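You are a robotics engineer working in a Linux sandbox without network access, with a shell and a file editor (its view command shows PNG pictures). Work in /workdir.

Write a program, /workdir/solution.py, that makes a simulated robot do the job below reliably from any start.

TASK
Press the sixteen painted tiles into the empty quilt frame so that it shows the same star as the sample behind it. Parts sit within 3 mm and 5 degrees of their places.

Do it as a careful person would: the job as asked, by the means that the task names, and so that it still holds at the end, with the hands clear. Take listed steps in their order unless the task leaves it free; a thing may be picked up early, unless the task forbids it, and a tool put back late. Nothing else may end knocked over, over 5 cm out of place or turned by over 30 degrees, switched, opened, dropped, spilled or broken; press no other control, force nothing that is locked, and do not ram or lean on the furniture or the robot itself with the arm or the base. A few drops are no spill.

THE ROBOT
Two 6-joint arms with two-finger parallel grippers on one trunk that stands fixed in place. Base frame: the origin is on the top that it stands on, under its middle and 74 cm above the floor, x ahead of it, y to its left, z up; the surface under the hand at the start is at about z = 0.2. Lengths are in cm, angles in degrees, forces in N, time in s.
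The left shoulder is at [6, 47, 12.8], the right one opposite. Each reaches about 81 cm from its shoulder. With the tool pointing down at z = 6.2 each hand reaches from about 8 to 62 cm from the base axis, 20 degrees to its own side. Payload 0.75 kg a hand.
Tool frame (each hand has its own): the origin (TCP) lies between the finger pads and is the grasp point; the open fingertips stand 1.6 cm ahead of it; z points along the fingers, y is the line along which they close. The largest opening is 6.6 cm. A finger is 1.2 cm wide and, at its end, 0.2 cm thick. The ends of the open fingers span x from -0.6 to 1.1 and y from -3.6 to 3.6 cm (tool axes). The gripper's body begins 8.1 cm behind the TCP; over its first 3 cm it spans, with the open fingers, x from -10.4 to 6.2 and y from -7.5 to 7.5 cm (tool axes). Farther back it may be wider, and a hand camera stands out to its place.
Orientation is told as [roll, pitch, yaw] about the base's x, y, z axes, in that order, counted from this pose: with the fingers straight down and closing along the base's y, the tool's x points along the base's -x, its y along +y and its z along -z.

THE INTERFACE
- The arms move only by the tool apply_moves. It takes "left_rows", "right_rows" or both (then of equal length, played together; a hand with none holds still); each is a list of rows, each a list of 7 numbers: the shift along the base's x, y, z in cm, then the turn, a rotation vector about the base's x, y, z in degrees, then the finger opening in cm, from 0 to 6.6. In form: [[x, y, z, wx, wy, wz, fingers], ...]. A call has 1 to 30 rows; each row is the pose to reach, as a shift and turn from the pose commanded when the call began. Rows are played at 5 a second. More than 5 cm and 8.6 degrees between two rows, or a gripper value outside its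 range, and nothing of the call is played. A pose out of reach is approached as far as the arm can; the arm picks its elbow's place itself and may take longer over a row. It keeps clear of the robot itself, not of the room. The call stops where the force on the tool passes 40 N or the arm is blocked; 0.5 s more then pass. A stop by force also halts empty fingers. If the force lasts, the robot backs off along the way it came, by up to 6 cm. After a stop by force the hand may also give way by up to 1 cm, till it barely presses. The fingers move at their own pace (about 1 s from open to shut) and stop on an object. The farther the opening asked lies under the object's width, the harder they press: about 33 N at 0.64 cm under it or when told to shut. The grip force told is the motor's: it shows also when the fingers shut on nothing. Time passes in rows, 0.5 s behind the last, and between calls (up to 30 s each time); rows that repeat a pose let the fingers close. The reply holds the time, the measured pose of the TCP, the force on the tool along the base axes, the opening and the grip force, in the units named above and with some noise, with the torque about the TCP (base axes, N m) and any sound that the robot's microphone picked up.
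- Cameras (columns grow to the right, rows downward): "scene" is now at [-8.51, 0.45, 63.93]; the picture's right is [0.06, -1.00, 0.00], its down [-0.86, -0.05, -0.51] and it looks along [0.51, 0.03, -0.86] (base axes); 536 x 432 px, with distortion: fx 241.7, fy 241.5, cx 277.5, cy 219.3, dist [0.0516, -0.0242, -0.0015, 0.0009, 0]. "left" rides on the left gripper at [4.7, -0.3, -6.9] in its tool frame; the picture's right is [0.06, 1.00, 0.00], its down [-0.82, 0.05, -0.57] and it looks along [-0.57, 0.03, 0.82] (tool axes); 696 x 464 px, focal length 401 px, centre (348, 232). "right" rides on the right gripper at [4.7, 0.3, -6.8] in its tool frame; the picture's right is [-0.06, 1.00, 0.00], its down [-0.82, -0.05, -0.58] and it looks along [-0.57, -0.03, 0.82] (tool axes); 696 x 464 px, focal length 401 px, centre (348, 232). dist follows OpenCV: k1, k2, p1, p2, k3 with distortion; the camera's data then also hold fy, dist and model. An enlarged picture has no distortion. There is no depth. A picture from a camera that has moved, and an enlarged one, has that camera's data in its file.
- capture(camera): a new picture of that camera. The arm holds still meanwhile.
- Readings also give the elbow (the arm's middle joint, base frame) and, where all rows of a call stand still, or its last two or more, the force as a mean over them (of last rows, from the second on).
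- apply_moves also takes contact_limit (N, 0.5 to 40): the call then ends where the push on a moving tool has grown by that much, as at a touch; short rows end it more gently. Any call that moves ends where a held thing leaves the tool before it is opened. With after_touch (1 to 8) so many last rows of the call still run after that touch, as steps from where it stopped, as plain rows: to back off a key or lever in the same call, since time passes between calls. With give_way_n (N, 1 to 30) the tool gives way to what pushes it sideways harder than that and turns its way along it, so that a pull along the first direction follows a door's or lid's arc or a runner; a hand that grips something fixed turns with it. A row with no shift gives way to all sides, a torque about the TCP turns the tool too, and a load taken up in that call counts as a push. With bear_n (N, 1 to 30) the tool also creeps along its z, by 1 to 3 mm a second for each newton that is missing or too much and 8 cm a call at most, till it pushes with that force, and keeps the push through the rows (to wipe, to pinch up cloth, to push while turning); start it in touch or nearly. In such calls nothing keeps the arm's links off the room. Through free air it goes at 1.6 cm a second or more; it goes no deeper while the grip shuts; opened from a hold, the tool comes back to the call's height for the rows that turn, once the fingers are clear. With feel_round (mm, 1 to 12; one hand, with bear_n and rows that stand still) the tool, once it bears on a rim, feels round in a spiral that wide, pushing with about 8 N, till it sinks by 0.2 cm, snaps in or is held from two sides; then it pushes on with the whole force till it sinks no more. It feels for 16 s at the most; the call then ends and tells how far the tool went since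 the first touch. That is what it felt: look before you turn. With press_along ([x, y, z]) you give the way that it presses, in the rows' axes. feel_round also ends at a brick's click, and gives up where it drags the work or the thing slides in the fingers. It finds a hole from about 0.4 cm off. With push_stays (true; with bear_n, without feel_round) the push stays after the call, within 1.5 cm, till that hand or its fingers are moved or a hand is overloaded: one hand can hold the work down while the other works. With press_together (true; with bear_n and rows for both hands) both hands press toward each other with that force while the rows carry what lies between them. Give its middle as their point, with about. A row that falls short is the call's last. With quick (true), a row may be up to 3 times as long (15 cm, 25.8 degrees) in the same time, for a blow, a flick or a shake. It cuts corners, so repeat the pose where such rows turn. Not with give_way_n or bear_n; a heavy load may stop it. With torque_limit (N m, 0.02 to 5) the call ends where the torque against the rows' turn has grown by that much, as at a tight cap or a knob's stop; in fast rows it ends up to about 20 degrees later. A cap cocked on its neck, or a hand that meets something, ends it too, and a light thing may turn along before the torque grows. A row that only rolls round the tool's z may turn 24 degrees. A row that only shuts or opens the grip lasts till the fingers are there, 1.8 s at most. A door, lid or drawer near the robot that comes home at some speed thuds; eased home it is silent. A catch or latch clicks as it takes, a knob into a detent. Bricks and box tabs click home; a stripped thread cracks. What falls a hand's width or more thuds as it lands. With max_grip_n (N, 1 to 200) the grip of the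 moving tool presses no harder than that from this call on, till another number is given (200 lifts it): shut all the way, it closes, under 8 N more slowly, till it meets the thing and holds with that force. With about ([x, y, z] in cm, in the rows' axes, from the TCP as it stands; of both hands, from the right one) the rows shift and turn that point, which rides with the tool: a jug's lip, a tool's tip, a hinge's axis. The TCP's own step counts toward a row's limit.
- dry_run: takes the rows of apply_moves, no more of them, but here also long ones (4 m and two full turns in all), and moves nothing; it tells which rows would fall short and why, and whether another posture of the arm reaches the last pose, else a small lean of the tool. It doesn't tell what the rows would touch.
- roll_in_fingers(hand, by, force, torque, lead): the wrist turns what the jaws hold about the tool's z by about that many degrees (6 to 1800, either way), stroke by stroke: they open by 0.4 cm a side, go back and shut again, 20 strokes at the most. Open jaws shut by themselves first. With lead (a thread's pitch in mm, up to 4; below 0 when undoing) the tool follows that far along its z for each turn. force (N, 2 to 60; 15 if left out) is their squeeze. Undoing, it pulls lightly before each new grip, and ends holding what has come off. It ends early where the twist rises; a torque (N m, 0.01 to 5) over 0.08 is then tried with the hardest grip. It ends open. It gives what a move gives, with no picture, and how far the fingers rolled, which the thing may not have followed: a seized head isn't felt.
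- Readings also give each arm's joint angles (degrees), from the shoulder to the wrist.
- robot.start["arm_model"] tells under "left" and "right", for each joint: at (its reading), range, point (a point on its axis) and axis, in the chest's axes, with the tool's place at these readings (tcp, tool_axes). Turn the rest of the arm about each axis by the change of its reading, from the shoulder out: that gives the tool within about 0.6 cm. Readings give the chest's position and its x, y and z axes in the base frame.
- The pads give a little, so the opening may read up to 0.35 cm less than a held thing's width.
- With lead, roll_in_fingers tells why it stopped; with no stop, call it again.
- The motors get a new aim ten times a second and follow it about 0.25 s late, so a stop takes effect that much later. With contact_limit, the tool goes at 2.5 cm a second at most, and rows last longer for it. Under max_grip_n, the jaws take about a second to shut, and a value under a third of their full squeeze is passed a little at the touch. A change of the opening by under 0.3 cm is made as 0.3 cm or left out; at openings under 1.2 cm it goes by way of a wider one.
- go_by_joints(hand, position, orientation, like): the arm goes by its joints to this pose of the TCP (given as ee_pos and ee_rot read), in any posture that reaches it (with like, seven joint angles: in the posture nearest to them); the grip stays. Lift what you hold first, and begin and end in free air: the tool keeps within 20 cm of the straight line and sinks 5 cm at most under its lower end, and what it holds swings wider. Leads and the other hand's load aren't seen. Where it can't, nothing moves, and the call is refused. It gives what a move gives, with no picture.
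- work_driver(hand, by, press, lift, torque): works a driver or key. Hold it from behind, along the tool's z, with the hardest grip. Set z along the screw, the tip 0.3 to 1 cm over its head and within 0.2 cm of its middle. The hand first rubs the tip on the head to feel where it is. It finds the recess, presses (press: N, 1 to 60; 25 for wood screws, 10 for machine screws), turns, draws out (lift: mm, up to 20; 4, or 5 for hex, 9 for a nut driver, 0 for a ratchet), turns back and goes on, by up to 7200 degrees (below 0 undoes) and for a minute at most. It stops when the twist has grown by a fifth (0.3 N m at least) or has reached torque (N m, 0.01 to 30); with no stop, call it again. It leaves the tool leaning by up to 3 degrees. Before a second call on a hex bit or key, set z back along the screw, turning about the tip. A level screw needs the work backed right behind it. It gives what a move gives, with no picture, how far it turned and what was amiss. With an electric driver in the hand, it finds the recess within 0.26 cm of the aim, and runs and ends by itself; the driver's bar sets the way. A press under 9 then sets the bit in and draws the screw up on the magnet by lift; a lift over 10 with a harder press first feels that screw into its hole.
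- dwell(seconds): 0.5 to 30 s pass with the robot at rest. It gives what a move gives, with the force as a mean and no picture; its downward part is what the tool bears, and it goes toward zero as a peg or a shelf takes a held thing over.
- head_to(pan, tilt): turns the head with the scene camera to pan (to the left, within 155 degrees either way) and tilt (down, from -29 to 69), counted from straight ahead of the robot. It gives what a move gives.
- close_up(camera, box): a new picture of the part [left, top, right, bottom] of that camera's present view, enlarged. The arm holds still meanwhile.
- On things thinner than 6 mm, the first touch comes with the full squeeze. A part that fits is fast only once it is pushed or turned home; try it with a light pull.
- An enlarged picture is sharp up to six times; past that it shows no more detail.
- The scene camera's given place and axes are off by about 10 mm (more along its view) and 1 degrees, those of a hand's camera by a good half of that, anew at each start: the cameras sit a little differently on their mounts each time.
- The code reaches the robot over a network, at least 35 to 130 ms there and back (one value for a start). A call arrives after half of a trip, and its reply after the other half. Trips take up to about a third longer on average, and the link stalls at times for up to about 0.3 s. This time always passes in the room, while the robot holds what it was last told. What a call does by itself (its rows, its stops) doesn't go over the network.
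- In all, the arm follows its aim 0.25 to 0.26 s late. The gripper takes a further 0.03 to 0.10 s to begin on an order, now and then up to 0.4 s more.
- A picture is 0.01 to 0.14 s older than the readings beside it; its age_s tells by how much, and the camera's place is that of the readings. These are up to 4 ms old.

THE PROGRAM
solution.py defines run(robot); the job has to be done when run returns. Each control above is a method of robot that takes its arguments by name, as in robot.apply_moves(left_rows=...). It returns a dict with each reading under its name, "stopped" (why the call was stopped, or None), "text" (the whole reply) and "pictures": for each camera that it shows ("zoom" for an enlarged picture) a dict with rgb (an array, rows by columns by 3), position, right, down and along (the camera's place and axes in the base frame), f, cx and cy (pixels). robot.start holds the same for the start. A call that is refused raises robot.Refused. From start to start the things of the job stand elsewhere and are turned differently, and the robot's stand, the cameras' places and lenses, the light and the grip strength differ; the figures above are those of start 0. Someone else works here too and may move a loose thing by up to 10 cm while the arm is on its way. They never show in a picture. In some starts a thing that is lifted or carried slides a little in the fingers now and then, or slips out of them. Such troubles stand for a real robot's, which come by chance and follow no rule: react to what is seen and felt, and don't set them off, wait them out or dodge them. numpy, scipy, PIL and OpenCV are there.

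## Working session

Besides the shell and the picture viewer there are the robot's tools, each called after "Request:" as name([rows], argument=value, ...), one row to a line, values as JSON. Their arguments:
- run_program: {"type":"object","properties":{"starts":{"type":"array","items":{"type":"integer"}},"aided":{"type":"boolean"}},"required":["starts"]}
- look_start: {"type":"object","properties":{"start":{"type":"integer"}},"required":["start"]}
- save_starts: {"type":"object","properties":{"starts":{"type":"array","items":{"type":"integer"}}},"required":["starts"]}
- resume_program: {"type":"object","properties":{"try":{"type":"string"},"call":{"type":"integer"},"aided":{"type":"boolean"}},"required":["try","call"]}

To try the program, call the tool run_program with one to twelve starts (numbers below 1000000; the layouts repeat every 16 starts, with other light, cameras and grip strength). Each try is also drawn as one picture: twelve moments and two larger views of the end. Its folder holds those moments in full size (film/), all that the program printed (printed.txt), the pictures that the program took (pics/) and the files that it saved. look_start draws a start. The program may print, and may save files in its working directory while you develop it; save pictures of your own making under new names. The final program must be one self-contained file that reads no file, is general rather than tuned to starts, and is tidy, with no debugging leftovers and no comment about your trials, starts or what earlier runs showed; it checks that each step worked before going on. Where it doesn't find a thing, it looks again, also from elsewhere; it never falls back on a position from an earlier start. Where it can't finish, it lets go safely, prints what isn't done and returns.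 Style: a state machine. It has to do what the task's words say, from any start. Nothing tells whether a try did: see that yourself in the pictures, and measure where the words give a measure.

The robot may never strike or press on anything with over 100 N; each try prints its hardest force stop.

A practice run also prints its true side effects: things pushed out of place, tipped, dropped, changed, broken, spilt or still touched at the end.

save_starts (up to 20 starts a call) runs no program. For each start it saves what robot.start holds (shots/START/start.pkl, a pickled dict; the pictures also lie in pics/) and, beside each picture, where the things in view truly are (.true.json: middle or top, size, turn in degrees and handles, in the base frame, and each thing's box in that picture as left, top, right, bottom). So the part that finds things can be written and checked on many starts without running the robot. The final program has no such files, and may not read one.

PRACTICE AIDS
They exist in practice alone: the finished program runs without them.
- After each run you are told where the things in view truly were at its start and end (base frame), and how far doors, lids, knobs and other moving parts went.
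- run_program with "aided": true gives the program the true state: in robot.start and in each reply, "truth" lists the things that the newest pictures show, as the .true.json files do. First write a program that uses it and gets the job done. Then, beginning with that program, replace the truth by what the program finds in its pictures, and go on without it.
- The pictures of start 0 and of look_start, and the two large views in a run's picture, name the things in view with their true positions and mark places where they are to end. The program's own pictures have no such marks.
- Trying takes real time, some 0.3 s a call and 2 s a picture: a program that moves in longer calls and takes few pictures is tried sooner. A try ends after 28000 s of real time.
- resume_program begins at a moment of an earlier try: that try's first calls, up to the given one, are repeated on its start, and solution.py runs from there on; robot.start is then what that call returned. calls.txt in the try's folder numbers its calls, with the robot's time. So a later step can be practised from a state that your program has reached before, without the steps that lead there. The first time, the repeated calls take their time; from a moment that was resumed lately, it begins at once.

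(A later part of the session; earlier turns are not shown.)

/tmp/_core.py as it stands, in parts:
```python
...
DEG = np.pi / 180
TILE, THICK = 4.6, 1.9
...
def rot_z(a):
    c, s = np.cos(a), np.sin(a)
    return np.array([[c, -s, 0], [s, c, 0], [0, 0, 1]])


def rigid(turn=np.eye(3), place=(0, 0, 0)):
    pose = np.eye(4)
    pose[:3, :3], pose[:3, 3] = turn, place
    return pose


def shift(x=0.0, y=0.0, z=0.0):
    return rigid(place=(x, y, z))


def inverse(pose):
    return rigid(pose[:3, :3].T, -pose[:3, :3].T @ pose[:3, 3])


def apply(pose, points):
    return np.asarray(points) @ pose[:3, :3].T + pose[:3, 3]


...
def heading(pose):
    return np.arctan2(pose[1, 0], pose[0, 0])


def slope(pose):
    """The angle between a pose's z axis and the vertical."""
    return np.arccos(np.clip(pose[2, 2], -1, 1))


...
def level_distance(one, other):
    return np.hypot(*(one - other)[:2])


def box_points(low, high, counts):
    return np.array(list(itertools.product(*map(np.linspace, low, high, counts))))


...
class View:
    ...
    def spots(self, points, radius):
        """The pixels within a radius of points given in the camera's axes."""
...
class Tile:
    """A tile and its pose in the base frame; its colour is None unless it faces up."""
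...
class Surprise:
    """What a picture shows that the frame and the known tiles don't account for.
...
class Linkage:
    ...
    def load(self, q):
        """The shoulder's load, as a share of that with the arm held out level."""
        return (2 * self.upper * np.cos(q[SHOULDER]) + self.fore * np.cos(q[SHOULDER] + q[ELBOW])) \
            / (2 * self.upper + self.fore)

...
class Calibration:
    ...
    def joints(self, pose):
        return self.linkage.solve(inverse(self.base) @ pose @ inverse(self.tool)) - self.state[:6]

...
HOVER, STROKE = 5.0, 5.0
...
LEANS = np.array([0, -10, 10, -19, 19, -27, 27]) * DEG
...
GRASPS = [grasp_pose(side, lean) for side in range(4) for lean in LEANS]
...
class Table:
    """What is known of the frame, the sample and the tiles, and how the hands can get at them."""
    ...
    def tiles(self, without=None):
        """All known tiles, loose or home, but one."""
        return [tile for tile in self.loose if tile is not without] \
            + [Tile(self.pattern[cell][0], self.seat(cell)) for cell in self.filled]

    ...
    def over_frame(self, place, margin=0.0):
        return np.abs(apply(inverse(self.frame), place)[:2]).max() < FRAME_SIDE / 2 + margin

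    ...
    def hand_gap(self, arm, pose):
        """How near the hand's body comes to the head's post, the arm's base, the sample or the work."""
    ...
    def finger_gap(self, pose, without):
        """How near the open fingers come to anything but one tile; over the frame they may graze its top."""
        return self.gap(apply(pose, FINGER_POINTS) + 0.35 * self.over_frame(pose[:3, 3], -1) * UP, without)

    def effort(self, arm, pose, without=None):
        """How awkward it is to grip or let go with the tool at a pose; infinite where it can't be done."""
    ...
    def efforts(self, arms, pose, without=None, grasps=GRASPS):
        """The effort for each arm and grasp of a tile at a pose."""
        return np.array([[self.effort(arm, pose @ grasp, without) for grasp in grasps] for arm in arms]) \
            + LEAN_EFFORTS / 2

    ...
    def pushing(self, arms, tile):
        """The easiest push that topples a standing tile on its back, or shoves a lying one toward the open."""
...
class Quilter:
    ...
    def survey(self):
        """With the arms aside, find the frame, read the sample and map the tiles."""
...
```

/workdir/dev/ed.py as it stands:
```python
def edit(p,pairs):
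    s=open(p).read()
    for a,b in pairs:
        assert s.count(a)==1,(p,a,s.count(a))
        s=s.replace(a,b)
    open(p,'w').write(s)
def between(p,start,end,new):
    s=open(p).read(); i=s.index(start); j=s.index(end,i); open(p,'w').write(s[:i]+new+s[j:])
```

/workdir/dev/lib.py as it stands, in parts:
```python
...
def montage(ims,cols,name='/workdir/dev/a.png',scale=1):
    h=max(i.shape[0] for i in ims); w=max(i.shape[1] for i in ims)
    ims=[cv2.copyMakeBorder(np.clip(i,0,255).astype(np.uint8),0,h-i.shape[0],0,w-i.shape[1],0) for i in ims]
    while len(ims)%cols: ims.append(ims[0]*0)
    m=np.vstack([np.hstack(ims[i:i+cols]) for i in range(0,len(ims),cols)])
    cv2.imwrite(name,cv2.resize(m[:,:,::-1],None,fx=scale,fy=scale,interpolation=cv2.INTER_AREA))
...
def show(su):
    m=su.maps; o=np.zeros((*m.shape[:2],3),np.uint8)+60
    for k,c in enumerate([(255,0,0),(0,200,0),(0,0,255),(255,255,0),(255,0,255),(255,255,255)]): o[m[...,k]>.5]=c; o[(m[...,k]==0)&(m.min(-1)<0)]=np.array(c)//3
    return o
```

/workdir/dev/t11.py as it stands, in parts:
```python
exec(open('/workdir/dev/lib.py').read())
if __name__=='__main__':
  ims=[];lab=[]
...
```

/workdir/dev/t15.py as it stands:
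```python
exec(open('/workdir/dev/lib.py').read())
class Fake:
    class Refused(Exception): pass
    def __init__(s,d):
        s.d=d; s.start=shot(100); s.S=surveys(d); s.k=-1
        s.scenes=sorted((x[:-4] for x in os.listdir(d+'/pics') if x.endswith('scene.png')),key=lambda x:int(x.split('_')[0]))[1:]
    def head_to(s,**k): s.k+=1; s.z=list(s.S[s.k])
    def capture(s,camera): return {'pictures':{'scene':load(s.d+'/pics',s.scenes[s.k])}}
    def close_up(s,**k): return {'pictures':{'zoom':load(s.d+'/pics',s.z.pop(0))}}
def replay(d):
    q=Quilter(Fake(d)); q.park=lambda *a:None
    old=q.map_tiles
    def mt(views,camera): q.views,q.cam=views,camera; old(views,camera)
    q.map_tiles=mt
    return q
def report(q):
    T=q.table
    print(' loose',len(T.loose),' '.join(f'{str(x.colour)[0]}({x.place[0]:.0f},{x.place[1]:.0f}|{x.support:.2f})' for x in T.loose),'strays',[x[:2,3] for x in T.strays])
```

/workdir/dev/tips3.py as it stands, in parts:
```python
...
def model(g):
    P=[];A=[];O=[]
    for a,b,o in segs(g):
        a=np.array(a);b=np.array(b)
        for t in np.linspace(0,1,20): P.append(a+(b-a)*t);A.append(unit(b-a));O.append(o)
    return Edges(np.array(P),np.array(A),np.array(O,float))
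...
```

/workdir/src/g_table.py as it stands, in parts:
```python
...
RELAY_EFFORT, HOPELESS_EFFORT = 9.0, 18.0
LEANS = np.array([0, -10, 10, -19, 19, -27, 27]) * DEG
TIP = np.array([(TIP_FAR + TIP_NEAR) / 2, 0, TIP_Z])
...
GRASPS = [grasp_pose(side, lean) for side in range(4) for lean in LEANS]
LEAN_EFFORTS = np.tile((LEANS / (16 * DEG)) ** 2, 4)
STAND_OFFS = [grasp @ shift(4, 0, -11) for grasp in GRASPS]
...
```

View /workdir/dev/a.png

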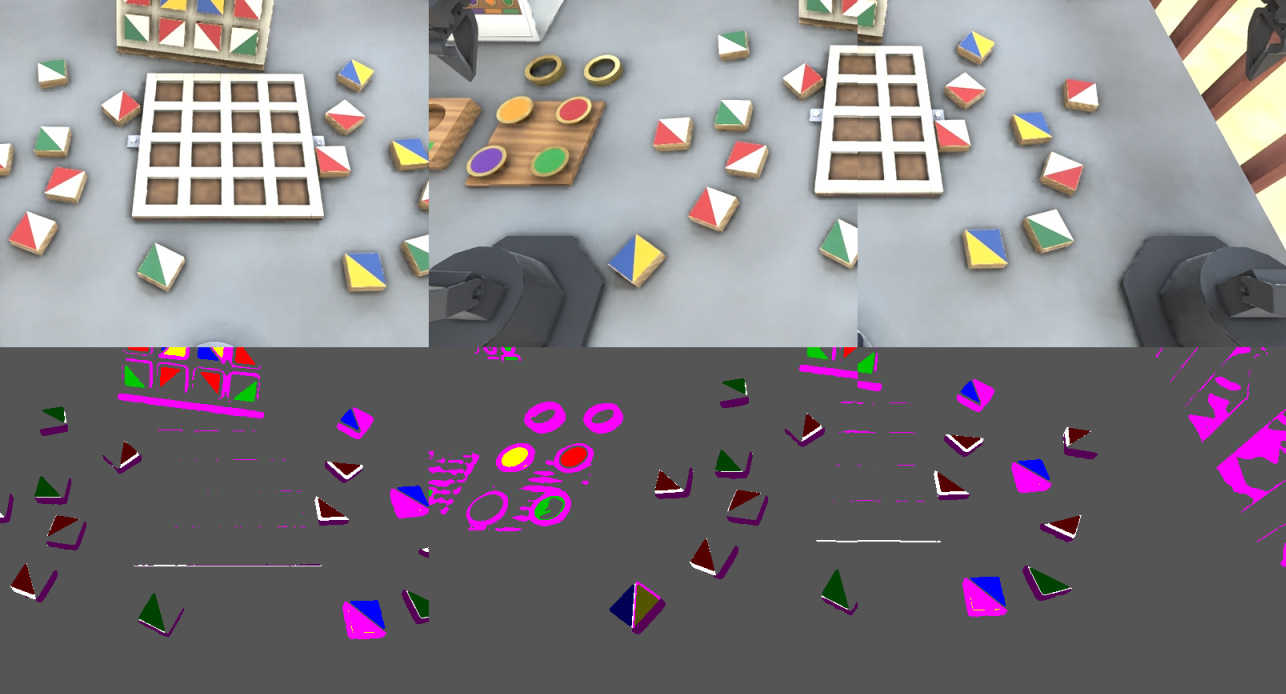

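View /workdir/runs/019_start209/film.png

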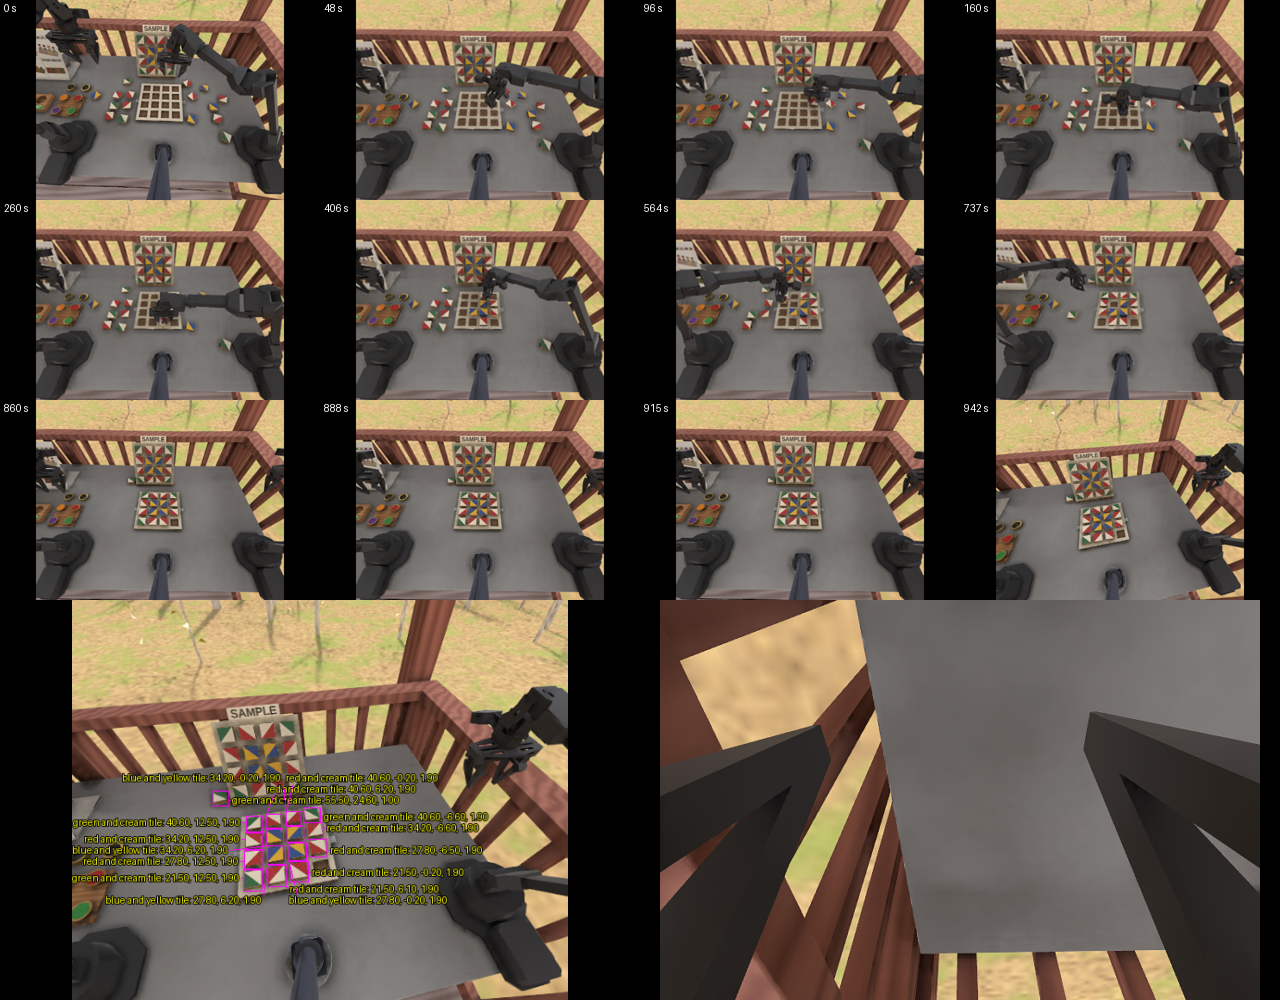

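```bash
cd /workdir; cat > /tmp/a.py <<'EOF'
exec(open('/workdir/dev/t15.py').read())
q=replay('runs/019_start209')
print(len(q.robot.S))
for k in range(len(q.robot.S)):
    q.idle_surveys=0; q.survey(); report(q)
    if k==3:
        ims=[v.rgb for v in q.views]+[show(Surprise(v,q.cam,q.table.frame,q.table.tiles(),v.spots(apply(inverse(q.cam),q.fixtures),.8))) for v in q.views]
        montage(ims,3,scale=.8)
    if k==5: break
EOF
python3 /tmp/a.py; awk '{printf "%s ", substr($4,1,4)} $4=="head_to"{print $1}' runs/019_start209/calls.txt | tail -14 | cut -c1-200; grep -n -i "stop" runs/019_start202/calls.txt; cat runs/019_start202/printed.txt; ls runs/019_start202
```

```text
14
 loose 16 g(18,24|0.98) g(26,32|0.98) r(20,33|0.96) r(34,32|0.96) r(33,-36|0.95) r(45,-15|0.95) g(9,-32|0.95) r(19,-30|0.94) r(27,24|0.93) g(47,28|0.93) b(34,45|0.92) b(27,-29|0.92) r(35,-17|0.91) r(35,23|0.89) b(42,-26|0.82) b(19,-15|0.79) strays []
 loose 16 g(26,32|0.98) b(34,45|0.93) g(56,25|0.92) r(41,7|1.00) b(34,0|1.00) b(28,7|1.00) g(41,13|1.00) r(21,7|1.00) g(40,-6|1.00) r(28,13|1.00) r(28,-6|1.00) r(40,0|1.00) b(28,0|1.00) r(34,13|1.00) r(21,0|1.00) r(34,-6|1.00) strays []
 loose 16 g(56,25|0.93) r(41,7|1.00) b(34,0|1.00) b(28,7|1.00) g(41,13|1.00) r(21,7|1.00) b(34,7|1.00) g(40,-6|1.00) r(28,13|1.00) g(21,13|1.00) r(28,-6|1.00) r(40,0|1.00) b(28,0|1.00) r(34,13|1.00) r(21,0|1.00) r(34,-6|1.00) strays []
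 loose 16 g(56,25|0.89) r(41,7|1.00) b(34,0|1.00) b(28,7|1.00) g(41,13|1.00) r(21,7|1.00) b(34,7|1.00) g(40,-6|1.00) r(28,13|1.00) g(21,13|1.00) r(28,-6|1.00) r(40,0|1.00) b(28,0|1.00) r(34,13|1.00) r(21,0|1.00) r(34,-6|1.00) strays []
 loose 16 g(56,25|0.91) r(41,7|1.00) b(34,0|1.00) b(28,7|1.00) g(41,13|1.00) r(21,7|1.00) b(34,7|1.00) g(40,-6|1.00) r(28,13|1.00) g(21,13|1.00) r(28,-6|1.00) r(40,0|1.00) b(28,0|1.00) r(34,13|1.00) r(21,0|1.00) r(34,-6|1.00) strays []
 loose 16 g(56,25|0.89) r(41,7|1.00) b(34,0|1.00) b(28,7|1.00) g(41,13|1.00) r(21,7|1.00) b(34,7|1.00) g(40,-6|1.00) r(28,13|1.00) g(21,13|1.00) r(28,-6|1.00) r(40,0|1.00) b(28,0|1.00) r(34,13|1.00) r(21,0|1.00) r(34,-6|1.00) strays []
capt clos clos clos clos appl capt appl appl appl appl appl appl appl capt appl appl capt appl appl capt appl appl appl appl appl appl appl capt appl appl capt appl capt dry_ appl appl capt appl appl 
capt clos clos clos appl capt dry_ appl appl capt appl appl appl appl appl appl capt appl appl appl appl appl appl appl appl appl appl capt appl appl appl appl appl appl appl appl capt dry_ appl appl 
capt clos clos clos appl appl head 515
capt clos clos clos appl appl head 522
capt clos clos clos appl appl head 529
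capt clos clos clos appl appl head 536
capt clos clos clos appl appl head 543
capt clos clos clos appl appl head 550
capt clos clos clos appl appl head 557
capt clos clos clos appl appl head 564
capt clos clos clos appl appl head 571
capt clos clos clos appl appl head 578
capt clos clos clos appl appl head 585
capt clos clos clos appl appl 
All sixteen tiles are home and match the sample.
calls.txt
film
film.png
pics
printed.txt
solution.py
```

```bash
cd /workdir; cat > /tmp/a.py <<'EOF'
exec(open('/workdir/dev/t15.py').read())
q=replay('runs/019_start209')
for k in range(4):
    q.idle_surveys=0; q.survey()
T=q.table
print('board',T.board, 'frame',T.frame[:3,3])
tile=T.loose[0]; print(tile.pose)
print('board corners',apply(T.board,box_points((-16,-14.5,0),(21,14.5,0),(2,2,1))))
arm=q.arms[0]
for g,G in enumerate(GRASPS):
    pose=tile.pose@G
    qa=arm.model.joints(shift(z=HOVER)@pose); qb=arm.model.joints(pose)
    print(g//7,round(LEANS[g%7]/DEG),pose[:3,2],pose[:3,0],(qa/DEG).round(),(qb/DEG).round(),round(T.hand_gap(arm,pose),1),round(T.finger_gap(pose,tile),1),T.effort(arm,pose,tile))
print(T.pushing(q.arms,tile))
montage([q.views[0].rgb,q.views[1].rgb,load('runs/019_start209/pics',q.robot.S[0][1])['rgb']],3)
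EOF
python3 /tmp/a.py
```

```text
board [[ 0.49  0.   -0.87 57.18]
 [ 0.    1.    0.01  6.9 ]
 [ 0.87 -0.    0.49 13.8 ]
 [ 0.    0.    0.    1.  ]] frame [30.89  3.53  1.55]
[[ 0.13  0.99 -0.01 55.66]
 [-0.99  0.13 -0.   24.86]
 [ 0.    0.01  1.    1.91]
 [ 0.    0.    0.    1.  ]]
board corners [[49.3  -7.61 -0.12]
 [49.42 21.39 -0.2 ]
 [67.39 -7.6  32.16]
 [67.51 21.4  32.08]]
0 0 [ 0.01  0.   -1.  ] [-0.13  0.99 -0.  ] [-24. -36.  43.   0.  83.  58.] [-24. -34.  48.   0.  75.  58.] -6.2 0.9 inf
0 -10 [ 0.03 -0.17 -0.98] [-0.13  0.98 -0.17] [-21. -41.  52.  -9.  74.  64.] [-21. -38.  56.  -9.  67.  65.] -4.3 0.9 inf
0 10 [-0.02  0.17 -0.98] [-0.13  0.98  0.17] [-28. -30.  32.   8.  94.  55.] [-28. -28.  38.   8.  86.  54.] -7.7 0.9 inf
0 -19 [ 0.05 -0.32 -0.95] [-0.12  0.94 -0.33] [-18. -44.  58. -18.  68.  71.] [-18. -41.  62. -20.  61.  73.] -2.6 0.9 inf
0 19 [-0.04  0.32 -0.95] [-0.12  0.94  0.33] [-30. -21.  16.  16. 106.  55.] [-30. -21.  26.  15.  97.  53.] -8.7 0.9 inf
0 -27 [ 0.06 -0.45 -0.89] [-0.11  0.88 -0.45] [-15. -46.  63. -28.  64.  78.] [-15. -42.  67. -30.  58.  82.] -1.1 0.9 inf
0 27 [-0.05  0.45 -0.89] [-0.12  0.88  0.45] [-32. -12.   0.  23. 117.  58.] [-32.  -7.   0.  23. 113.  56.] -9.8 0.9 inf
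1 0 [ 0.01  0.   -1.  ] [-0.99 -0.13 -0.01] [-24. -36.  42.   0.  83. -31.] [-24. -34.  48.   0.  76. -31.] -3.4 0.9 inf
1 -10 [ 0.18  0.02 -0.98] [-0.98 -0.13 -0.18] [-26. -44.  57.   6.  69. -35.] [-26. -41.  61.   7.  61. -36.] -3.3 0.9 inf
1 10 [-0.17 -0.02 -0.99] [-0.98 -0.13  0.17] [-22. -25.  21.  -5. 102. -30.] [-22. -24.  30.  -5.  93. -29.] -3.2 0.9 inf
1 -19 [ 0.33  0.04 -0.94] [-0.94 -0.12 -0.33] [-28. -49.  67.  13.  57. -42.] [-28. -45.  71.  15.  50. -44.] -3.2 0.9 inf
1 19 [-0.32 -0.04 -0.95] [-0.94 -0.12  0.32] [-20. -13.   0. -10. 119. -31.] [-20.  -8.   0.  -9. 114. -31.] -3.5 0.9 inf
1 -27 [ 0.46  0.06 -0.89] [-0.88 -0.11 -0.46] [-30. -52.  75.  22.  47. -50.] [-30. -48.  78.  26.  41. -54.] -3.3 0.9 inf
1 27 [-0.44 -0.06 -0.89] [-0.89 -0.12  0.45] [-19. -11.   0. -14. 125. -32.] [-19.  -7.   0. -13. 120. -31.] -3.3 0.9 inf
2 0 [ 0.01  0.   -1.  ] [ 0.13 -0.99  0.  ] [ -24.  -37.   45.    0.   82. -121.] [ -24.  -35.   50.    0.   75. -121.] -3.8 0.9 inf
2 -10 [-0.02  0.17 -0.98] [ 0.13 -0.98 -0.17] [ -27.  -31.   34.    8.   93. -125.] [ -27.  -29.   40.    8.   85. -126.] -4.8 0.9 inf
2 10 [ 0.03 -0.17 -0.98] [ 0.13 -0.98  0.17] [ -20.  -42.   53.   -9.   74. -116.] [ -20.  -39.   58.   -9.   66. -114.] -2.6 0.9 inf
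2 -19 [-0.04  0.32 -0.95] [ 0.12 -0.94 -0.33] [ -30.  -23.   20.   16.  104. -125.] [ -30.  -23.   28.   15.   96. -127.] -5.5 0.9 inf
2 19 [ 0.05 -0.32 -0.95] [ 0.12 -0.94  0.33] [ -17.  -44.   60.  -19.   68. -108.] [ -17.  -41.   63.  -20.   61. -106.] -1.3 0.9 inf
2 -27 [-0.05  0.45 -0.89] [ 0.12 -0.88 -0.45] [ -32.  -12.    0.   24.  118. -121.] [ -32.  -13.   11.   22.  108. -126.] -6.5 0.9 inf
2 27 [ 0.06 -0.45 -0.89] [ 0.11 -0.88  0.45] [ -14.  -46.   64.  -28.   64. -101.] [-14. -42.  68. -30.  57. -97.] -0.0 0.9 inf
3 0 [ 0.01  0.   -1.  ] [0.99 0.13 0.01] [-24. -38.  45.   0.  82. 148.] [-24. -35.  50.   0.  75. 148.] -3.2 0.9 inf
3 -10 [-0.17 -0.02 -0.99] [ 0.98  0.13 -0.17] [-22. -27.  26.  -5. 100. 150.] [-22. -26.  34.  -5.  91. 151.] -3.4 0.9 inf
3 10 [ 0.18  0.02 -0.98] [0.98 0.13 0.18] [-27. -45.  59.   6.  68. 144.] [-27. -42.  63.   7.  60. 143.] -3.4 0.9 inf
3 -19 [-0.32 -0.04 -0.95] [ 0.94  0.12 -0.32] [-21. -13.   0. -10. 119. 148.] [-21.  -8.   0. -10. 115. 149.] -3.2 0.9 inf
3 19 [ 0.33  0.04 -0.94] [0.94 0.12 0.33] [-29. -50.  69.  14.  56. 138.] [-29. -46.  72.  15.  49. 135.] -2.2 0.9 inf
3 -27 [-0.44 -0.06 -0.89] [ 0.89  0.12 -0.45] [-20. -12.   0. -14. 125. 147.] [-20.  -7.   0. -14. 120. 149.] -3.5 0.9 inf
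3 27 [ 0.46  0.06 -0.89] [0.88 0.11 0.46] [-31. -53.  76.  23.  47. 129.] [-31. -48.  80.  26.  40. 124.] -0.8 0.9 inf
None
```

View /workdir/dev/a.png

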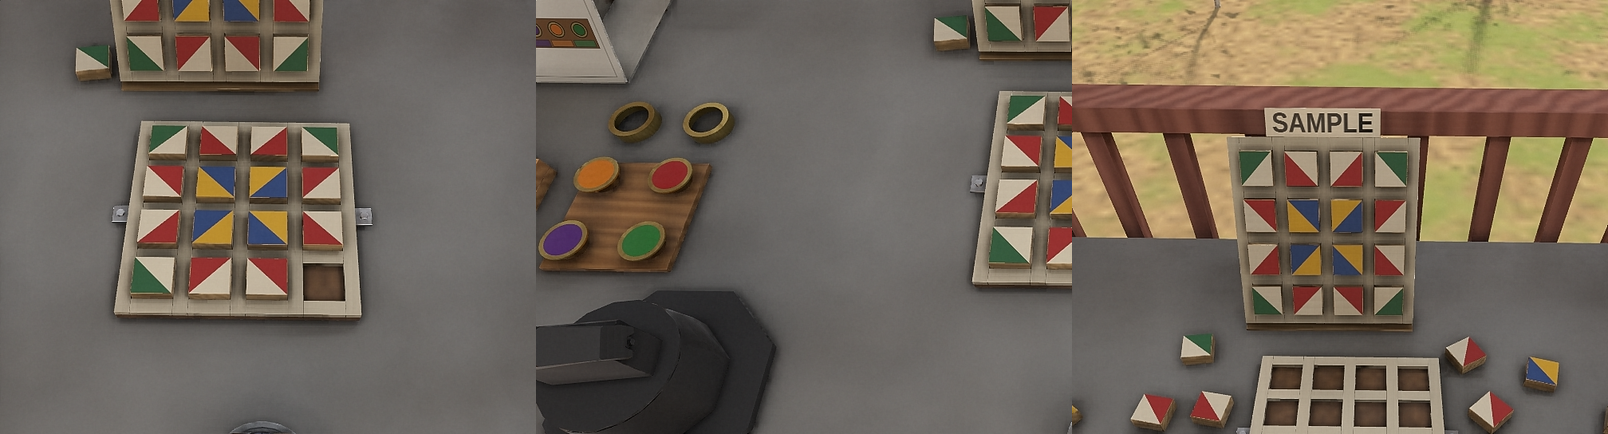

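```bash
cd /workdir; nproc; cat > dev/t16.py <<'EOF'
exec(open('/workdir/dev/t15.py').read())
out={}
for s in range(201,213):
    q=replay(f'runs/019_start{s}'); q.survey(); T=q.table
    print(s,s%16,T.frame[:2,3],'board',T.board[:3,3],round(slope(T.board)/DEG),round(heading(T.board)/DEG),len(T.loose))
    out[s]=(T.frame,T.board,T.pattern,[t.place for t in T.loose])
pickle.dump(out,open('dev/layouts.pkl','wb'))
EOF
python3 dev/t16.py
cat > dev/t17.py <<'EOF'
exec(open('/workdir/dev/t15.py').read())
from multiprocessing import Pool
L=pickle.load(open('dev/layouts.pkl','rb'))
q=replay('runs/019_start209'); arms=q.arms
def cell(a):
    s,x,y=a; T=Table(); T.frame,T.board,T.pattern,places=L[s]; p=np.array([x,y,THICK])
    if T.over_frame(p,2.5): return 'F'
    b=T.board[:3,3]
    if x>b[0]-7.5-2.5 and abs(y-b[1])<13.7+2.6: return 'S'
    if np.hypot(x,y)<7 or np.hypot(x-6,abs(y)-47)<11: return 'B'
    if min(level_distance(p,o) for o in places)>11: return ' '
    res=0
    for yaw in (0,22,45,67):
        t=Tile('red',rigid(rot_z(yaw*DEG),p)); T.loose=[t]
        e=T.efforts(arms,t.pose,t).min()
        if np.isinf(e): res=max(res,2 if T.pushing(arms,t) else 3)
        elif e>8: res=max(res,1)
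    return '.+pX'[res]
if __name__=='__main__':
  for s in map(int,sys.argv[1:]):
    xs=np.arange(64,-1,-2.); ys=np.arange(56,-61,-2.)
    with Pool(4) as P: r=P.map(cell,[(s,x,y) for x in xs for y in ys],50)
    print(s)
    for i,x in enumerate(xs): print(f'{x:3.0f}',''.join(r[i*len(ys):(i+1)*len(ys)]))
EOF
time python3 dev/t17.py 209 207
```

```text
2
201 9 [35.7  -1.67] board [59.28  3.78 13.69] 62 -10 13
202 10 [ 35.91 -10.46] board [ 58.64 -19.35  13.95] 62 -5 16
203 11 [35.55 -0.48] board [55.99 11.76 13.97] 61 20 16
204 12 [31.99  4.38] board [55.13 -6.01 13.99] 62 12 16
205 13 [36.8 -1. ] board [59.92  2.01 13.91] 62 16 16
206 14 [32.12  4.54] board [55.73 15.19 14.1 ] 62 -20 16
207 15 [36.64 -2.44] board [60.5  -8.07 13.99] 62 -13 16
208 0 [35.73  4.61] board [63.04 -2.06 13.94] 63 -9 16
209 1 [30.89  3.53] board [57.18  6.9  13.8 ] 61 0 16
210 2 [36.74 -2.87] board [60.01 -8.97 13.98] 61 -16 16
211 3 [34.25 -1.99] board [56.88 -5.64 13.89] 61 -2 16
212 4 [36.42 -1.31] board [59.23 11.81 13.9 ] 61 -5 16
209
 64                  SSSSSSSSSSSSSSSS                          
 62                  SSSSSSSSSSSSSSSS                          
 60                  SSSSSSSSSSSSSSSS                          
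 58                  SSSSSSSSSSSSSSSS                          
 56             ...XXSSSSSSSSSSSSSSSS Xpp                      
 54            .....XSSSSSSSSSSSSSSSSX.....                    
 52           .......SSSSSSSSSSSSSSSS..........                
 50           .......SSSSSSSSSSSSSSSS............              
 48          ........SSSSSSSSSSSSSSSS.............             
 46          ..........FFFFFFFFFFFFFFFF............            
 44     .... ..........FFFFFFFFFFFFFFFF............            
 42   .................FFFFFFFFFFFFFFFF...............         
 40  ..................FFFFFFFFFFFFFFFF................        
 38  ..................FFFFFFFFFFFFFFFF................        
 36 ...................FFFFFFFFFFFFFFFF.................       
 34 ...................FFFFFFFFFFFFFFFF.................       
 32 ...................FFFFFFFFFFFFFFFF.................       
 30  ..................FFFFFFFFFFFFFFFF.................       
 28  ..................FFFFFFFFFFFFFFFF................        
 26   .................FFFFFFFFFFFFFFFF................        
 24    ................FFFFFFFFFFFFFFFF...............         
 22        ............FFFFFFFFFFFFFFFF..............          
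 20        ............FFFFFFFFFFFFFFFF..............          
 18        ............FFFFFFFFFFFFFFFF..............          
 16    BBBBXX..........FFFFFFFFFFFFFFFF.............X BBBB     
 14  BBBBBBBBX...........          ................XBBBBBBBB   
 12 BBBBBBBBBBX..........           ..............XBBBBBBBBBB  
 10 BBBBBBBBBBX.........             .............XBBBBBBBBBB  
  8 BBBBBBBBBB    .....                ..  .......XBBBBBBBBBB  
  6 BBBBBBBBBB                 BBB         .......XBBBBBBBBBB  
  4 BBBBBBBBBB                BBBBB        .......XBBBBBBBBBB  
  2 BBBBBBBBBB               BBBBBBB        ......XBBBBBBBBBB  
  0 BBBBBBBBBB               BBBBBBB         .....XBBBBBBBBBB  
207
 64                         SSSSSSSSSSSSSSSSSXXXp              
 62                         SSSSSSSSSSSSSSSSSXXpp..            
 60                         SSSSSSSSSSSSSSSSSXXp....           
 58                         SSSSSSSSSSSSSSSSSXX.....           
 56                         SSSSSSSSSSSSSSSSSX......           
 54                  ...... SSSSSSSSSSSSSSSSSX...... ..        
 52            ...........FFFFFFFFFFFFFFFFSSS............      
 50           ............FFFFFFFFFFFFFFFF................     
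 48        ...............FFFFFFFFFFFFFFFF.................    
 46       ................FFFFFFFFFFFFFFFF.................    
 44      .................FFFFFFFFFFFFFFFF.................    
 42      .................FFFFFFFFFFFFFFFF.................    
 40     ..................FFFFFFFFFFFFFFFF.................    
 38     ..................FFFFFFFFFFFFFFFF.................    
 36     ..................FFFFFFFFFFFFFFFF................     
 34      .................FFFFFFFFFFFFFFFF...............      
 32      .................FFFFFFFFFFFFFFFF.............        
 30       ................FFFFFFFFFFFFFFFF.............        
 28         ..............FFFFFFFFFFFFFFFF............         
 26          .............FFFFFFFFFFFFFFFF............         
 24         ..............FFFFFFFFFFFFFFFF............         
 22         ..............FFFFFFFFFFFFFFFF............         
 20        ...................     ..................          
 18        ...................    ...................          
 16    BBBBXX.................    ..................X BBBB     
 14  BBBBBBBBX................    .................XBBBBBBBB   
 12 BBBBBBBBBBX...............    ................XBBBBBBBBBB  
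 10 BBBBBBBBBBX..............      ...............XBBBBBBBBBB  
  8 BBBBBBBBBBX.... .........      ............... BBBBBBBBBB  
  6 BBBBBBBBBB        ......   BBB  .......        BBBBBBBBBB  
  4 BBBBBBBBBB                BBBBB   ...          BBBBBBBBBB  
  2 BBBBBBBBBB               BBBBBBB               BBBBBBBBBB  
  0 BBBBBBBBBB               BBBBBBB               BBBBBBBBBB  
real	0m23.224s
user	0m45.647s
sys	0m0.110s
```

```bash
cd /workdir; cat > /tmp/e3.py <<'EOF'
exec(open('/workdir/dev/ed.py').read())
edit('/workdir/src/g_table.py',[
("LEANS = np.array([0, -10, 10, -19, 19, -27, 27]) * DEG","LEANS = np.array([0, -10, 10, -19, 19, -27, 27, -37, 37]) * DEG"),
("LEAN_EFFORTS = np.tile((LEANS / (16 * DEG)) ** 2, 4)","LEAN_EFFORTS = np.tile((LEANS / (16 * DEG)) ** 2 / 2 + 3 * (np.abs(LEANS) > 30 * DEG), 4)"),
("""        return np.array([[self.effort(arm, pose @ grasp, without) for grasp in grasps] for arm in arms]) \\
            + LEAN_EFFORTS / 2
""","""        return LEAN_EFFORTS + [[self.effort(arm, pose @ grasp, without) for grasp in grasps] for arm in arms]
"""),
])
EOF
python3 /tmp/e3.py; sed -i "s/elif e>8/elif e>12/" dev/t17.py; time python3 dev/t17.py 209 207 | awk '$1>42 || $1<20'
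```

```text
209
 64                  SSSSSSSSSSSSSSSS                          
 62                  SSSSSSSSSSSSSSSS                          
 60                  SSSSSSSSSSSSSSSS                          
 58                  SSSSSSSSSSSSSSSS                          
 56             ....XSSSSSSSSSSSSSSSS ...                      
 54            .....XSSSSSSSSSSSSSSSSX.....                    
 52           .......SSSSSSSSSSSSSSSS..........                
 50           .......SSSSSSSSSSSSSSSS............              
 48          ........SSSSSSSSSSSSSSSS.............             
 46          ..........FFFFFFFFFFFFFFFF............            
 44     .... ..........FFFFFFFFFFFFFFFF............            
 18        ............FFFFFFFFFFFFFFFF..............          
 16    BBBBX...........FFFFFFFFFFFFFFFF.............. BBBB     
 14  BBBBBBBB............          .................BBBBBBBB   
 12 BBBBBBBBBB...........           ...............BBBBBBBBBB  
 10 BBBBBBBBBB..........             ..............BBBBBBBBBB  
  8 BBBBBBBBBB    .....                ..  ........BBBBBBBBBB  
  6 BBBBBBBBBB                 BBB         .......XBBBBBBBBBB  
  4 BBBBBBBBBB                BBBBB        ........BBBBBBBBBB  
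  2 BBBBBBBBBB               BBBBBBB        .......BBBBBBBBBB  
  0 BBBBBBBBBB               BBBBBBB         ......BBBBBBBBBB  
207
 64                         SSSSSSSSSSSSSSSSSXXXp              
 62                         SSSSSSSSSSSSSSSSSXXp...            
 60                         SSSSSSSSSSSSSSSSSXXp....           
 58                         SSSSSSSSSSSSSSSSSX......           
 56                         SSSSSSSSSSSSSSSSS.......           
 54                  ...... SSSSSSSSSSSSSSSSS....... ..        
 52            ...........FFFFFFFFFFFFFFFFSSS............      
 50           ............FFFFFFFFFFFFFFFF................     
 48        ...............FFFFFFFFFFFFFFFF.................    
 46       ................FFFFFFFFFFFFFFFF.................    
 44      .................FFFFFFFFFFFFFFFF.................    
 18        ...................    ...................          
 16    BBBBX..................    ................... BBBB     
 14  BBBBBBBB.................    ..................BBBBBBBB   
 12 BBBBBBBBBB................    .................BBBBBBBBBB  
 10 BBBBBBBBBB...............      ................BBBBBBBBBB  
  8 BBBBBBBBBB..... .........      ............... BBBBBBBBBB  
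  6 BBBBBBBBBB        ......   BBB  .......        BBBBBBBBBB  
  4 BBBBBBBBBB                BBBBB   ...          BBBBBBBBBB  
  2 BBBBBBBBBB               BBBBBBB               BBBBBBBBBB  
  0 BBBBBBBBBB               BBBBBBB               BBBBBBBBBB  
real	0m24.832s
user	0m48.942s
sys	0m0.082s
```

```bash
cd /workdir; awk '{c=substr($4,1,1); if($4=="dry_run")printf "\n%s ",$1; if($4=="close_up")c="z"; printf "%s", c}' runs/019_start202/calls.txt; echo; ls runs/019_start202/pics | grep png | tr '\n' ' '
```

```text
aahczzzzacaaaaaaacaacaacaaaaaaacaacac
38 daacaaaaacaaaaaaaacaaaaaaaac
66 daacaaaaacaaaaaaaacaaaaaaaac
94 daacaaaaaacaaaaaaaaacaaaaaaaac
124 daacaaaaacaaaaaaaacaaaaaac
150 daacaaaaaacaaaaaaaaaaacaaaaaaaacaaaaaac
189 daacaaaaaaacaaaaaaaaacaaaaaaaac
220 daacaaaaaaacaaaaaaaacaaaaaaaac
250 daacaahczzzac
263 daacaaaaaacaaaaaaaaacaaaaaaaaac
294 daacaaaaaacaaaaaaaaacaaaaaaac
323 daacaaaaacaaaaaaaaaacaaaaaaaaaac
355 daacaaaaaaaaacaaaaaaaaaaaacaaaaaaaaac
392 daacaaaaacaaaaaaaaaaacaaaaaaaac
423 daacaaaaaacaaaaaaaaaacaaaaaaaac
454 daacaaaaaacaaaaaaaaaacaaaaaaaac
485 daacaaaaaaacaaaaaaaaaacaaaaaaaaaac
519 daacaaaaaaacaaaaaaaaaacaaaaaaaaahczzz
000_left.png 000_right.png 000_scene.png 005_scene.png 006_zoom.png 007_zoom.png 008_zoom.png 009_zoom.png 012_left.png 022_left.png 026_left.png 030_right.png 040_right.png 044_right.png 047_right.png 051_right.png 059_right.png 071_right.png 082_right.png 086_right.png 094_right.png 104_right.png 115_right.png 119_right.png 127_right.png 139_right.png 149_right.png 154_right.png 161_right.png 171_right.png 179_right.png 183_right.png 191_right.png 204_right.png 214_right.png 222_right.png 226_right.png 234_right.png 245_right.png 255_right.png 260_right.png 268_right.png 278_right.png 288_right.png 292_right.png 296_scene.png 297_zoom.png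 298_zoom.png 299_zoom.png 301_right.png 305_right.png 312_right.png 323_right.png 334_right.png 338_right.png 346_right.png 356_right.png 365_right.png 369_right.png 375_right.png 387_right.png 399_left.png 403_left.png 413_left.png 427_left.png 437_left.png 441_left.png 448_left.png 460_left.png 470_left.png 474_left.png 481_left.png 493_left.png 502_left.png 506_left.png 514_left.png 525_left.png 534_left.png 538_left.png 547_left.png 558_left.png 570_left.png 574_left.png 582_left.png 594_left.png 605_scene.png 606_zoom.png 607_zoom.png 608_zoom.png 
```

```bash
cd /workdir; sed -n 156,186p runs/019_start202/calls.txt | tr '\n' ';'; python3 - <<'EOF'
exec(open('/workdir/dev/lib.py').read())
montage([load('runs/019_start202/pics',n+'_right')['rgb'] for n in ('183','191','204','214','288','292')],3,scale=.75)
EOF
```

```text
156 266.8 s apply_moves;157 269.2 s apply_moves;158 275.8 s apply_moves;159 280.2 s apply_moves;160 280.3 s capture;161 282.0 s apply_moves;162 284.0 s apply_moves;163 285.0 s apply_moves;164 286.0 s apply_moves;165 288.4 s apply_moves;166 290.2 s apply_moves;167 291.8 s apply_moves;168 294.4 s apply_moves;169 296.4 s apply_moves;170 298.4 s apply_moves;171 299.8 s apply_moves;172 299.9 s capture;173 301.6 s apply_moves;174 303.4 s apply_moves;175 305.6 s apply_moves;176 308.2 s apply_moves;177 309.6 s apply_moves;178 311.0 s apply_moves;179 312.0 s apply_moves;180 314.2 s apply_moves;181 314.3 s capture;182 315.8 s apply_moves;183 317.4 s apply_moves;184 319.2 s apply_moves;185 320.6 s apply_moves;186 322.4 s apply_moves;
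```

View /workdir/dev/a.png

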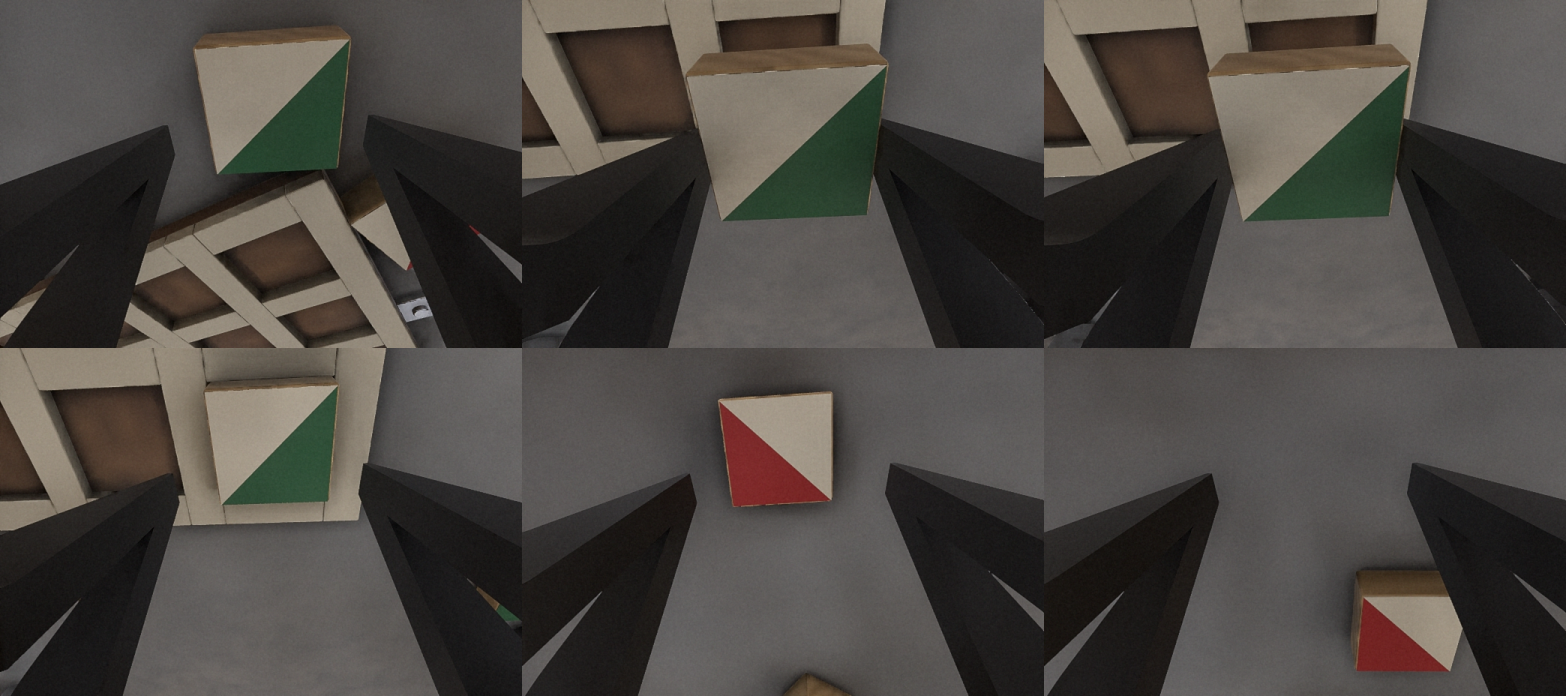

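Request:
save_starts(starts=[300,301,302,303,304,305,306,307,308,309,310,311,312,313,314,315,316,317,318,319])

```text
shots/300: start.pkl, pics/000_scene.true.json, pics/000_right.true.json, pics/000_left.true.json
shots/301: start.pkl, pics/000_scene.true.json, pics/000_right.true.json, pics/000_left.true.json
shots/302: start.pkl, pics/000_scene.true.json, pics/000_right.true.json, pics/000_left.true.json
shots/303: start.pkl, pics/000_scene.true.json, pics/000_right.true.json, pics/000_left.true.json
shots/304: start.pkl, pics/000_scene.true.json, pics/000_right.true.json, pics/000_left.true.json
shots/305: start.pkl, pics/000_scene.true.json, pics/000_right.true.json, pics/000_left.true.json
shots/306: start.pkl, pics/000_scene.true.json, pics/000_right.true.json, pics/000_left.true.json
shots/307: start.pkl, pics/000_scene.true.json, pics/000_right.true.json, pics/000_left.true.json
shots/308: start.pkl, pics/000_scene.true.json, pics/000_right.true.json, pics/000_left.true.json
shots/309: start.pkl, pics/000_scene.true.json, pics/000_right.true.json, pics/000_left.true.json
shots/310: start.pkl, pics/000_scene.true.json, pics/000_right.true.json, pics/000_left.true.json
shots/311: start.pkl, pics/000_scene.true.json, pics/000_right.true.json, pics/000_left.true.json
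shots/312: start.pkl, pics/000_scene.true.json, pics/000_right.true.json, pics/000_left.true.json
shots/313: start.pkl, pics/000_scene.true.json, pics/000_right.true.json, pics/000_left.true.json
shots/314: start.pkl, pics/000_scene.true.json, pics/000_right.true.json, pics/000_left.true.json
shots/315: start.pkl, pics/000_scene.true.json, pics/000_right.true.json, pics/000_left.true.json
shots/316: start.pkl, pics/000_scene.true.json, pics/000_right.true.json, pics/000_left.true.json
shots/317: start.pkl, pics/000_scene.true.json, pics/000_right.true.json, pics/000_left.true.json
shots/318: start.pkl, pics/000_scene.true.json, pics/000_right.true.json, pics/000_left.true.json
shots/319: start.pkl, pics/000_scene.true.json, pics/000_right.true.json, pics/000_left.true.json
```

```bash
cd /workdir; ls shots | tr '\n' ' '; ls -R shots/100; head -c 900 shots/100/pics/000_scene.true.json; cat dev/col.py | head -40
```

```text
0 1 10 100 101 102 103 104 105 106 107 108 109 11 110 111 112 113 114 115 116 117 118 119 12 13 14 15 2 3 300 301 302 303 304 305 306 307 308 309 310 311 312 313 314 315 316 317 318 319 4 5 6 7 8 9 shots/100:
pics
start.pkl

shots/100/pics:
000_left.json
000_left.png
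000_left.true.json
000_right.json
000_right.png
000_right.true.json
000_scene.json
000_scene.png
000_scene.true.json
{"time_s": 0.0, "things": [{"name": "green and cream tile", "centre": [12.7, 13.8, 1.0], "size": [4.6, 4.6, 1.9], "yaw": -103.0, "tilt": 0, "foot_top_z": [0.0, 1.9], "box": [220, 236, 245, 259]}, {"name": "green and cream tile", "centre": [14.3, -30.5, 1.0], "size": [4.6, 4.6, 1.9], "yaw": -128.0, "tilt": 0, "foot_top_z": [0.0, 1.9], "box": [396, 233, 425, 259]}, {"name": "green and cream tile", "centre": [43.9, 29.6, 1.0], "size": [4.6, 4.6, 1.9], "yaw": 93.0, "tilt": 0, "foot_top_z": [0.0, 1.9], "box": [181, 142, 200, 158]}, {"name": "green and cream tile", "centre": [26.1, 15.7, 1.0], "size": [4.6, 4.6, 1.9], "yaw": -93.0, "tilt": 0, "foot_top_z": [0.0, 1.9], "box": [221, 192, 240, 211]}, {"name": "red and cream tile", "centre": [24.9, -31.8, 1.0], "size": [4.6, 4.6, 1.9], "yaw": 2.0, "tilt": 0, "foot_top_z": [0.0, 1.9], "box": [395, 199, 420, 218]}, {"name": "red and cream tile", "ceexec(open('/workdir/dev/lib.py').read())
S=[s for s in sorted(int(d) for d in os.listdir('shots'))]
ims=[];L=[]
for s in S:
    st=shot(s)
    if s>=100: ims.append(st['pictures']['right']['rgb'])
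    for c in('left','right','scene'):
        im=cv2.GaussianBlur(st['pictures'][c]['rgb'].astype(np.float32),(0,0),1)+4
        if c=='scene': im=im[130:300,130:450]
        g=np.hypot(cv2.Sobel(im,-1,1,0),cv2.Sobel(im,-1,0,1)).max(2)
        L.append(im[(g<40)&(im.max(2)>55)][::5])
L=np.concatenate(L); a=np.log(L[:,0]/L[:,1]); b=np.log(L[:,2]/L[:,1])
H=np.zeros((700,900,3)); N=np.zeros((700,900))
i=np.clip((b*250+400).astype(int),0,699); j=np.clip((a*250+350).astype(int),0,899)
np.add.at(H,(i,j),L); np.add.at(N,(i,j),1); H=H/np.maximum(N,1)[...,None]; H[N<1]=255
for v in np.arange(-1.5,2.1,.5):
    cv2.line(H,(int(v*250+350),0),(int(v*250+350),700),(0,0,0)); cv2.line(H,(0,int(v*250+400)),(900,int(v*250+400)),(0,0,0))
    cv2.putText(H,str(v),(int(v*250+352),15),0,.5,(0,0,0)); cv2.putText(H,str(v),(2,int(v*250+398)),0,.5,(0,0,0))
montage(ims,5,'dev/b.png',.3); b=cv2.imread('dev/b.png')[:,:,::-1]
montage([H,b],2,scale=.8)
```

Request:
save_starts(starts=[320,321,322,323,324,325,326,327,328,329,330,331,332,333,334,335,336,337,338,339])

```text
shots/320: start.pkl, pics/000_scene.true.json, pics/000_right.true.json, pics/000_left.true.json
shots/321: start.pkl, pics/000_scene.true.json, pics/000_right.true.json, pics/000_left.true.json
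shots/322: start.pkl, pics/000_scene.true.json, pics/000_right.true.json, pics/000_left.true.json
shots/323: start.pkl, pics/000_scene.true.json, pics/000_right.true.json, pics/000_left.true.json
shots/324: start.pkl, pics/000_scene.true.json, pics/000_right.true.json, pics/000_left.true.json
shots/325: start.pkl, pics/000_scene.true.json, pics/000_right.true.json, pics/000_left.true.json
shots/326: start.pkl, pics/000_scene.true.json, pics/000_right.true.json, pics/000_left.true.json
shots/327: start.pkl, pics/000_scene.true.json, pics/000_right.true.json, pics/000_left.true.json
shots/328: start.pkl, pics/000_scene.true.json, pics/000_right.true.json, pics/000_left.true.json
shots/329: start.pkl, pics/000_scene.true.json, pics/000_right.true.json, pics/000_left.true.json
shots/330: start.pkl, pics/000_scene.true.json, pics/000_right.true.json, pics/000_left.true.json
shots/331: start.pkl, pics/000_scene.true.json, pics/000_right.true.json, pics/000_left.true.json
shots/332: start.pkl, pics/000_scene.true.json, pics/000_right.true.json, pics/000_left.true.json
shots/333: start.pkl, pics/000_scene.true.json, pics/000_right.true.json, pics/000_left.true.json
shots/334: start.pkl, pics/000_scene.true.json, pics/000_right.true.json, pics/000_left.true.json
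shots/335: start.pkl, pics/000_scene.true.json, pics/000_right.true.json, pics/000_left.true.json
shots/336: start.pkl, pics/000_scene.true.json, pics/000_right.true.json, pics/000_left.true.json
shots/337: start.pkl, pics/000_scene.true.json, pics/000_right.true.json, pics/000_left.true.json
shots/338: start.pkl, pics/000_scene.true.json, pics/000_right.true.json, pics/000_left.true.json
shots/339: start.pkl, pics/000_scene.true.json, pics/000_right.true.json, pics/000_left.true.json
```

Request:
save_starts(starts=[340,341,342,343,344,345,346,347,348,349,350,351,352,353,354,355,356,357,358,359])

```text
shots/340: start.pkl, pics/000_scene.true.json, pics/000_right.true.json, pics/000_left.true.json
shots/341: start.pkl, pics/000_scene.true.json, pics/000_right.true.json, pics/000_left.true.json
shots/342: start.pkl, pics/000_scene.true.json, pics/000_right.true.json, pics/000_left.true.json
shots/343: start.pkl, pics/000_scene.true.json, pics/000_right.true.json, pics/000_left.true.json
shots/344: start.pkl, pics/000_scene.true.json, pics/000_right.true.json, pics/000_left.true.json
shots/345: start.pkl, pics/000_scene.true.json, pics/000_right.true.json, pics/000_left.true.json
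shots/346: start.pkl, pics/000_scene.true.json, pics/000_right.true.json, pics/000_left.true.json
shots/347: start.pkl, pics/000_scene.true.json, pics/000_right.true.json, pics/000_left.true.json
shots/348: start.pkl, pics/000_scene.true.json, pics/000_right.true.json, pics/000_left.true.json
shots/349: start.pkl, pics/000_scene.true.json, pics/000_right.true.json, pics/000_left.true.json
shots/350: start.pkl, pics/000_scene.true.json, pics/000_right.true.json, pics/000_left.true.json
shots/351: start.pkl, pics/000_scene.true.json, pics/000_right.true.json, pics/000_left.true.json
shots/352: start.pkl, pics/000_scene.true.json, pics/000_right.true.json, pics/000_left.true.json
shots/353: start.pkl, pics/000_scene.true.json, pics/000_right.true.json, pics/000_left.true.json
shots/354: start.pkl, pics/000_scene.true.json, pics/000_right.true.json, pics/000_left.true.json
shots/355: start.pkl, pics/000_scene.true.json, pics/000_right.true.json, pics/000_left.true.json
shots/356: start.pkl, pics/000_scene.true.json, pics/000_right.true.json, pics/000_left.true.json
shots/357: start.pkl, pics/000_scene.true.json, pics/000_right.true.json, pics/000_left.true.json
shots/358: start.pkl, pics/000_scene.true.json, pics/000_right.true.json, pics/000_left.true.json
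shots/359: start.pkl, pics/000_scene.true.json, pics/000_right.true.json, pics/000_left.true.json
```

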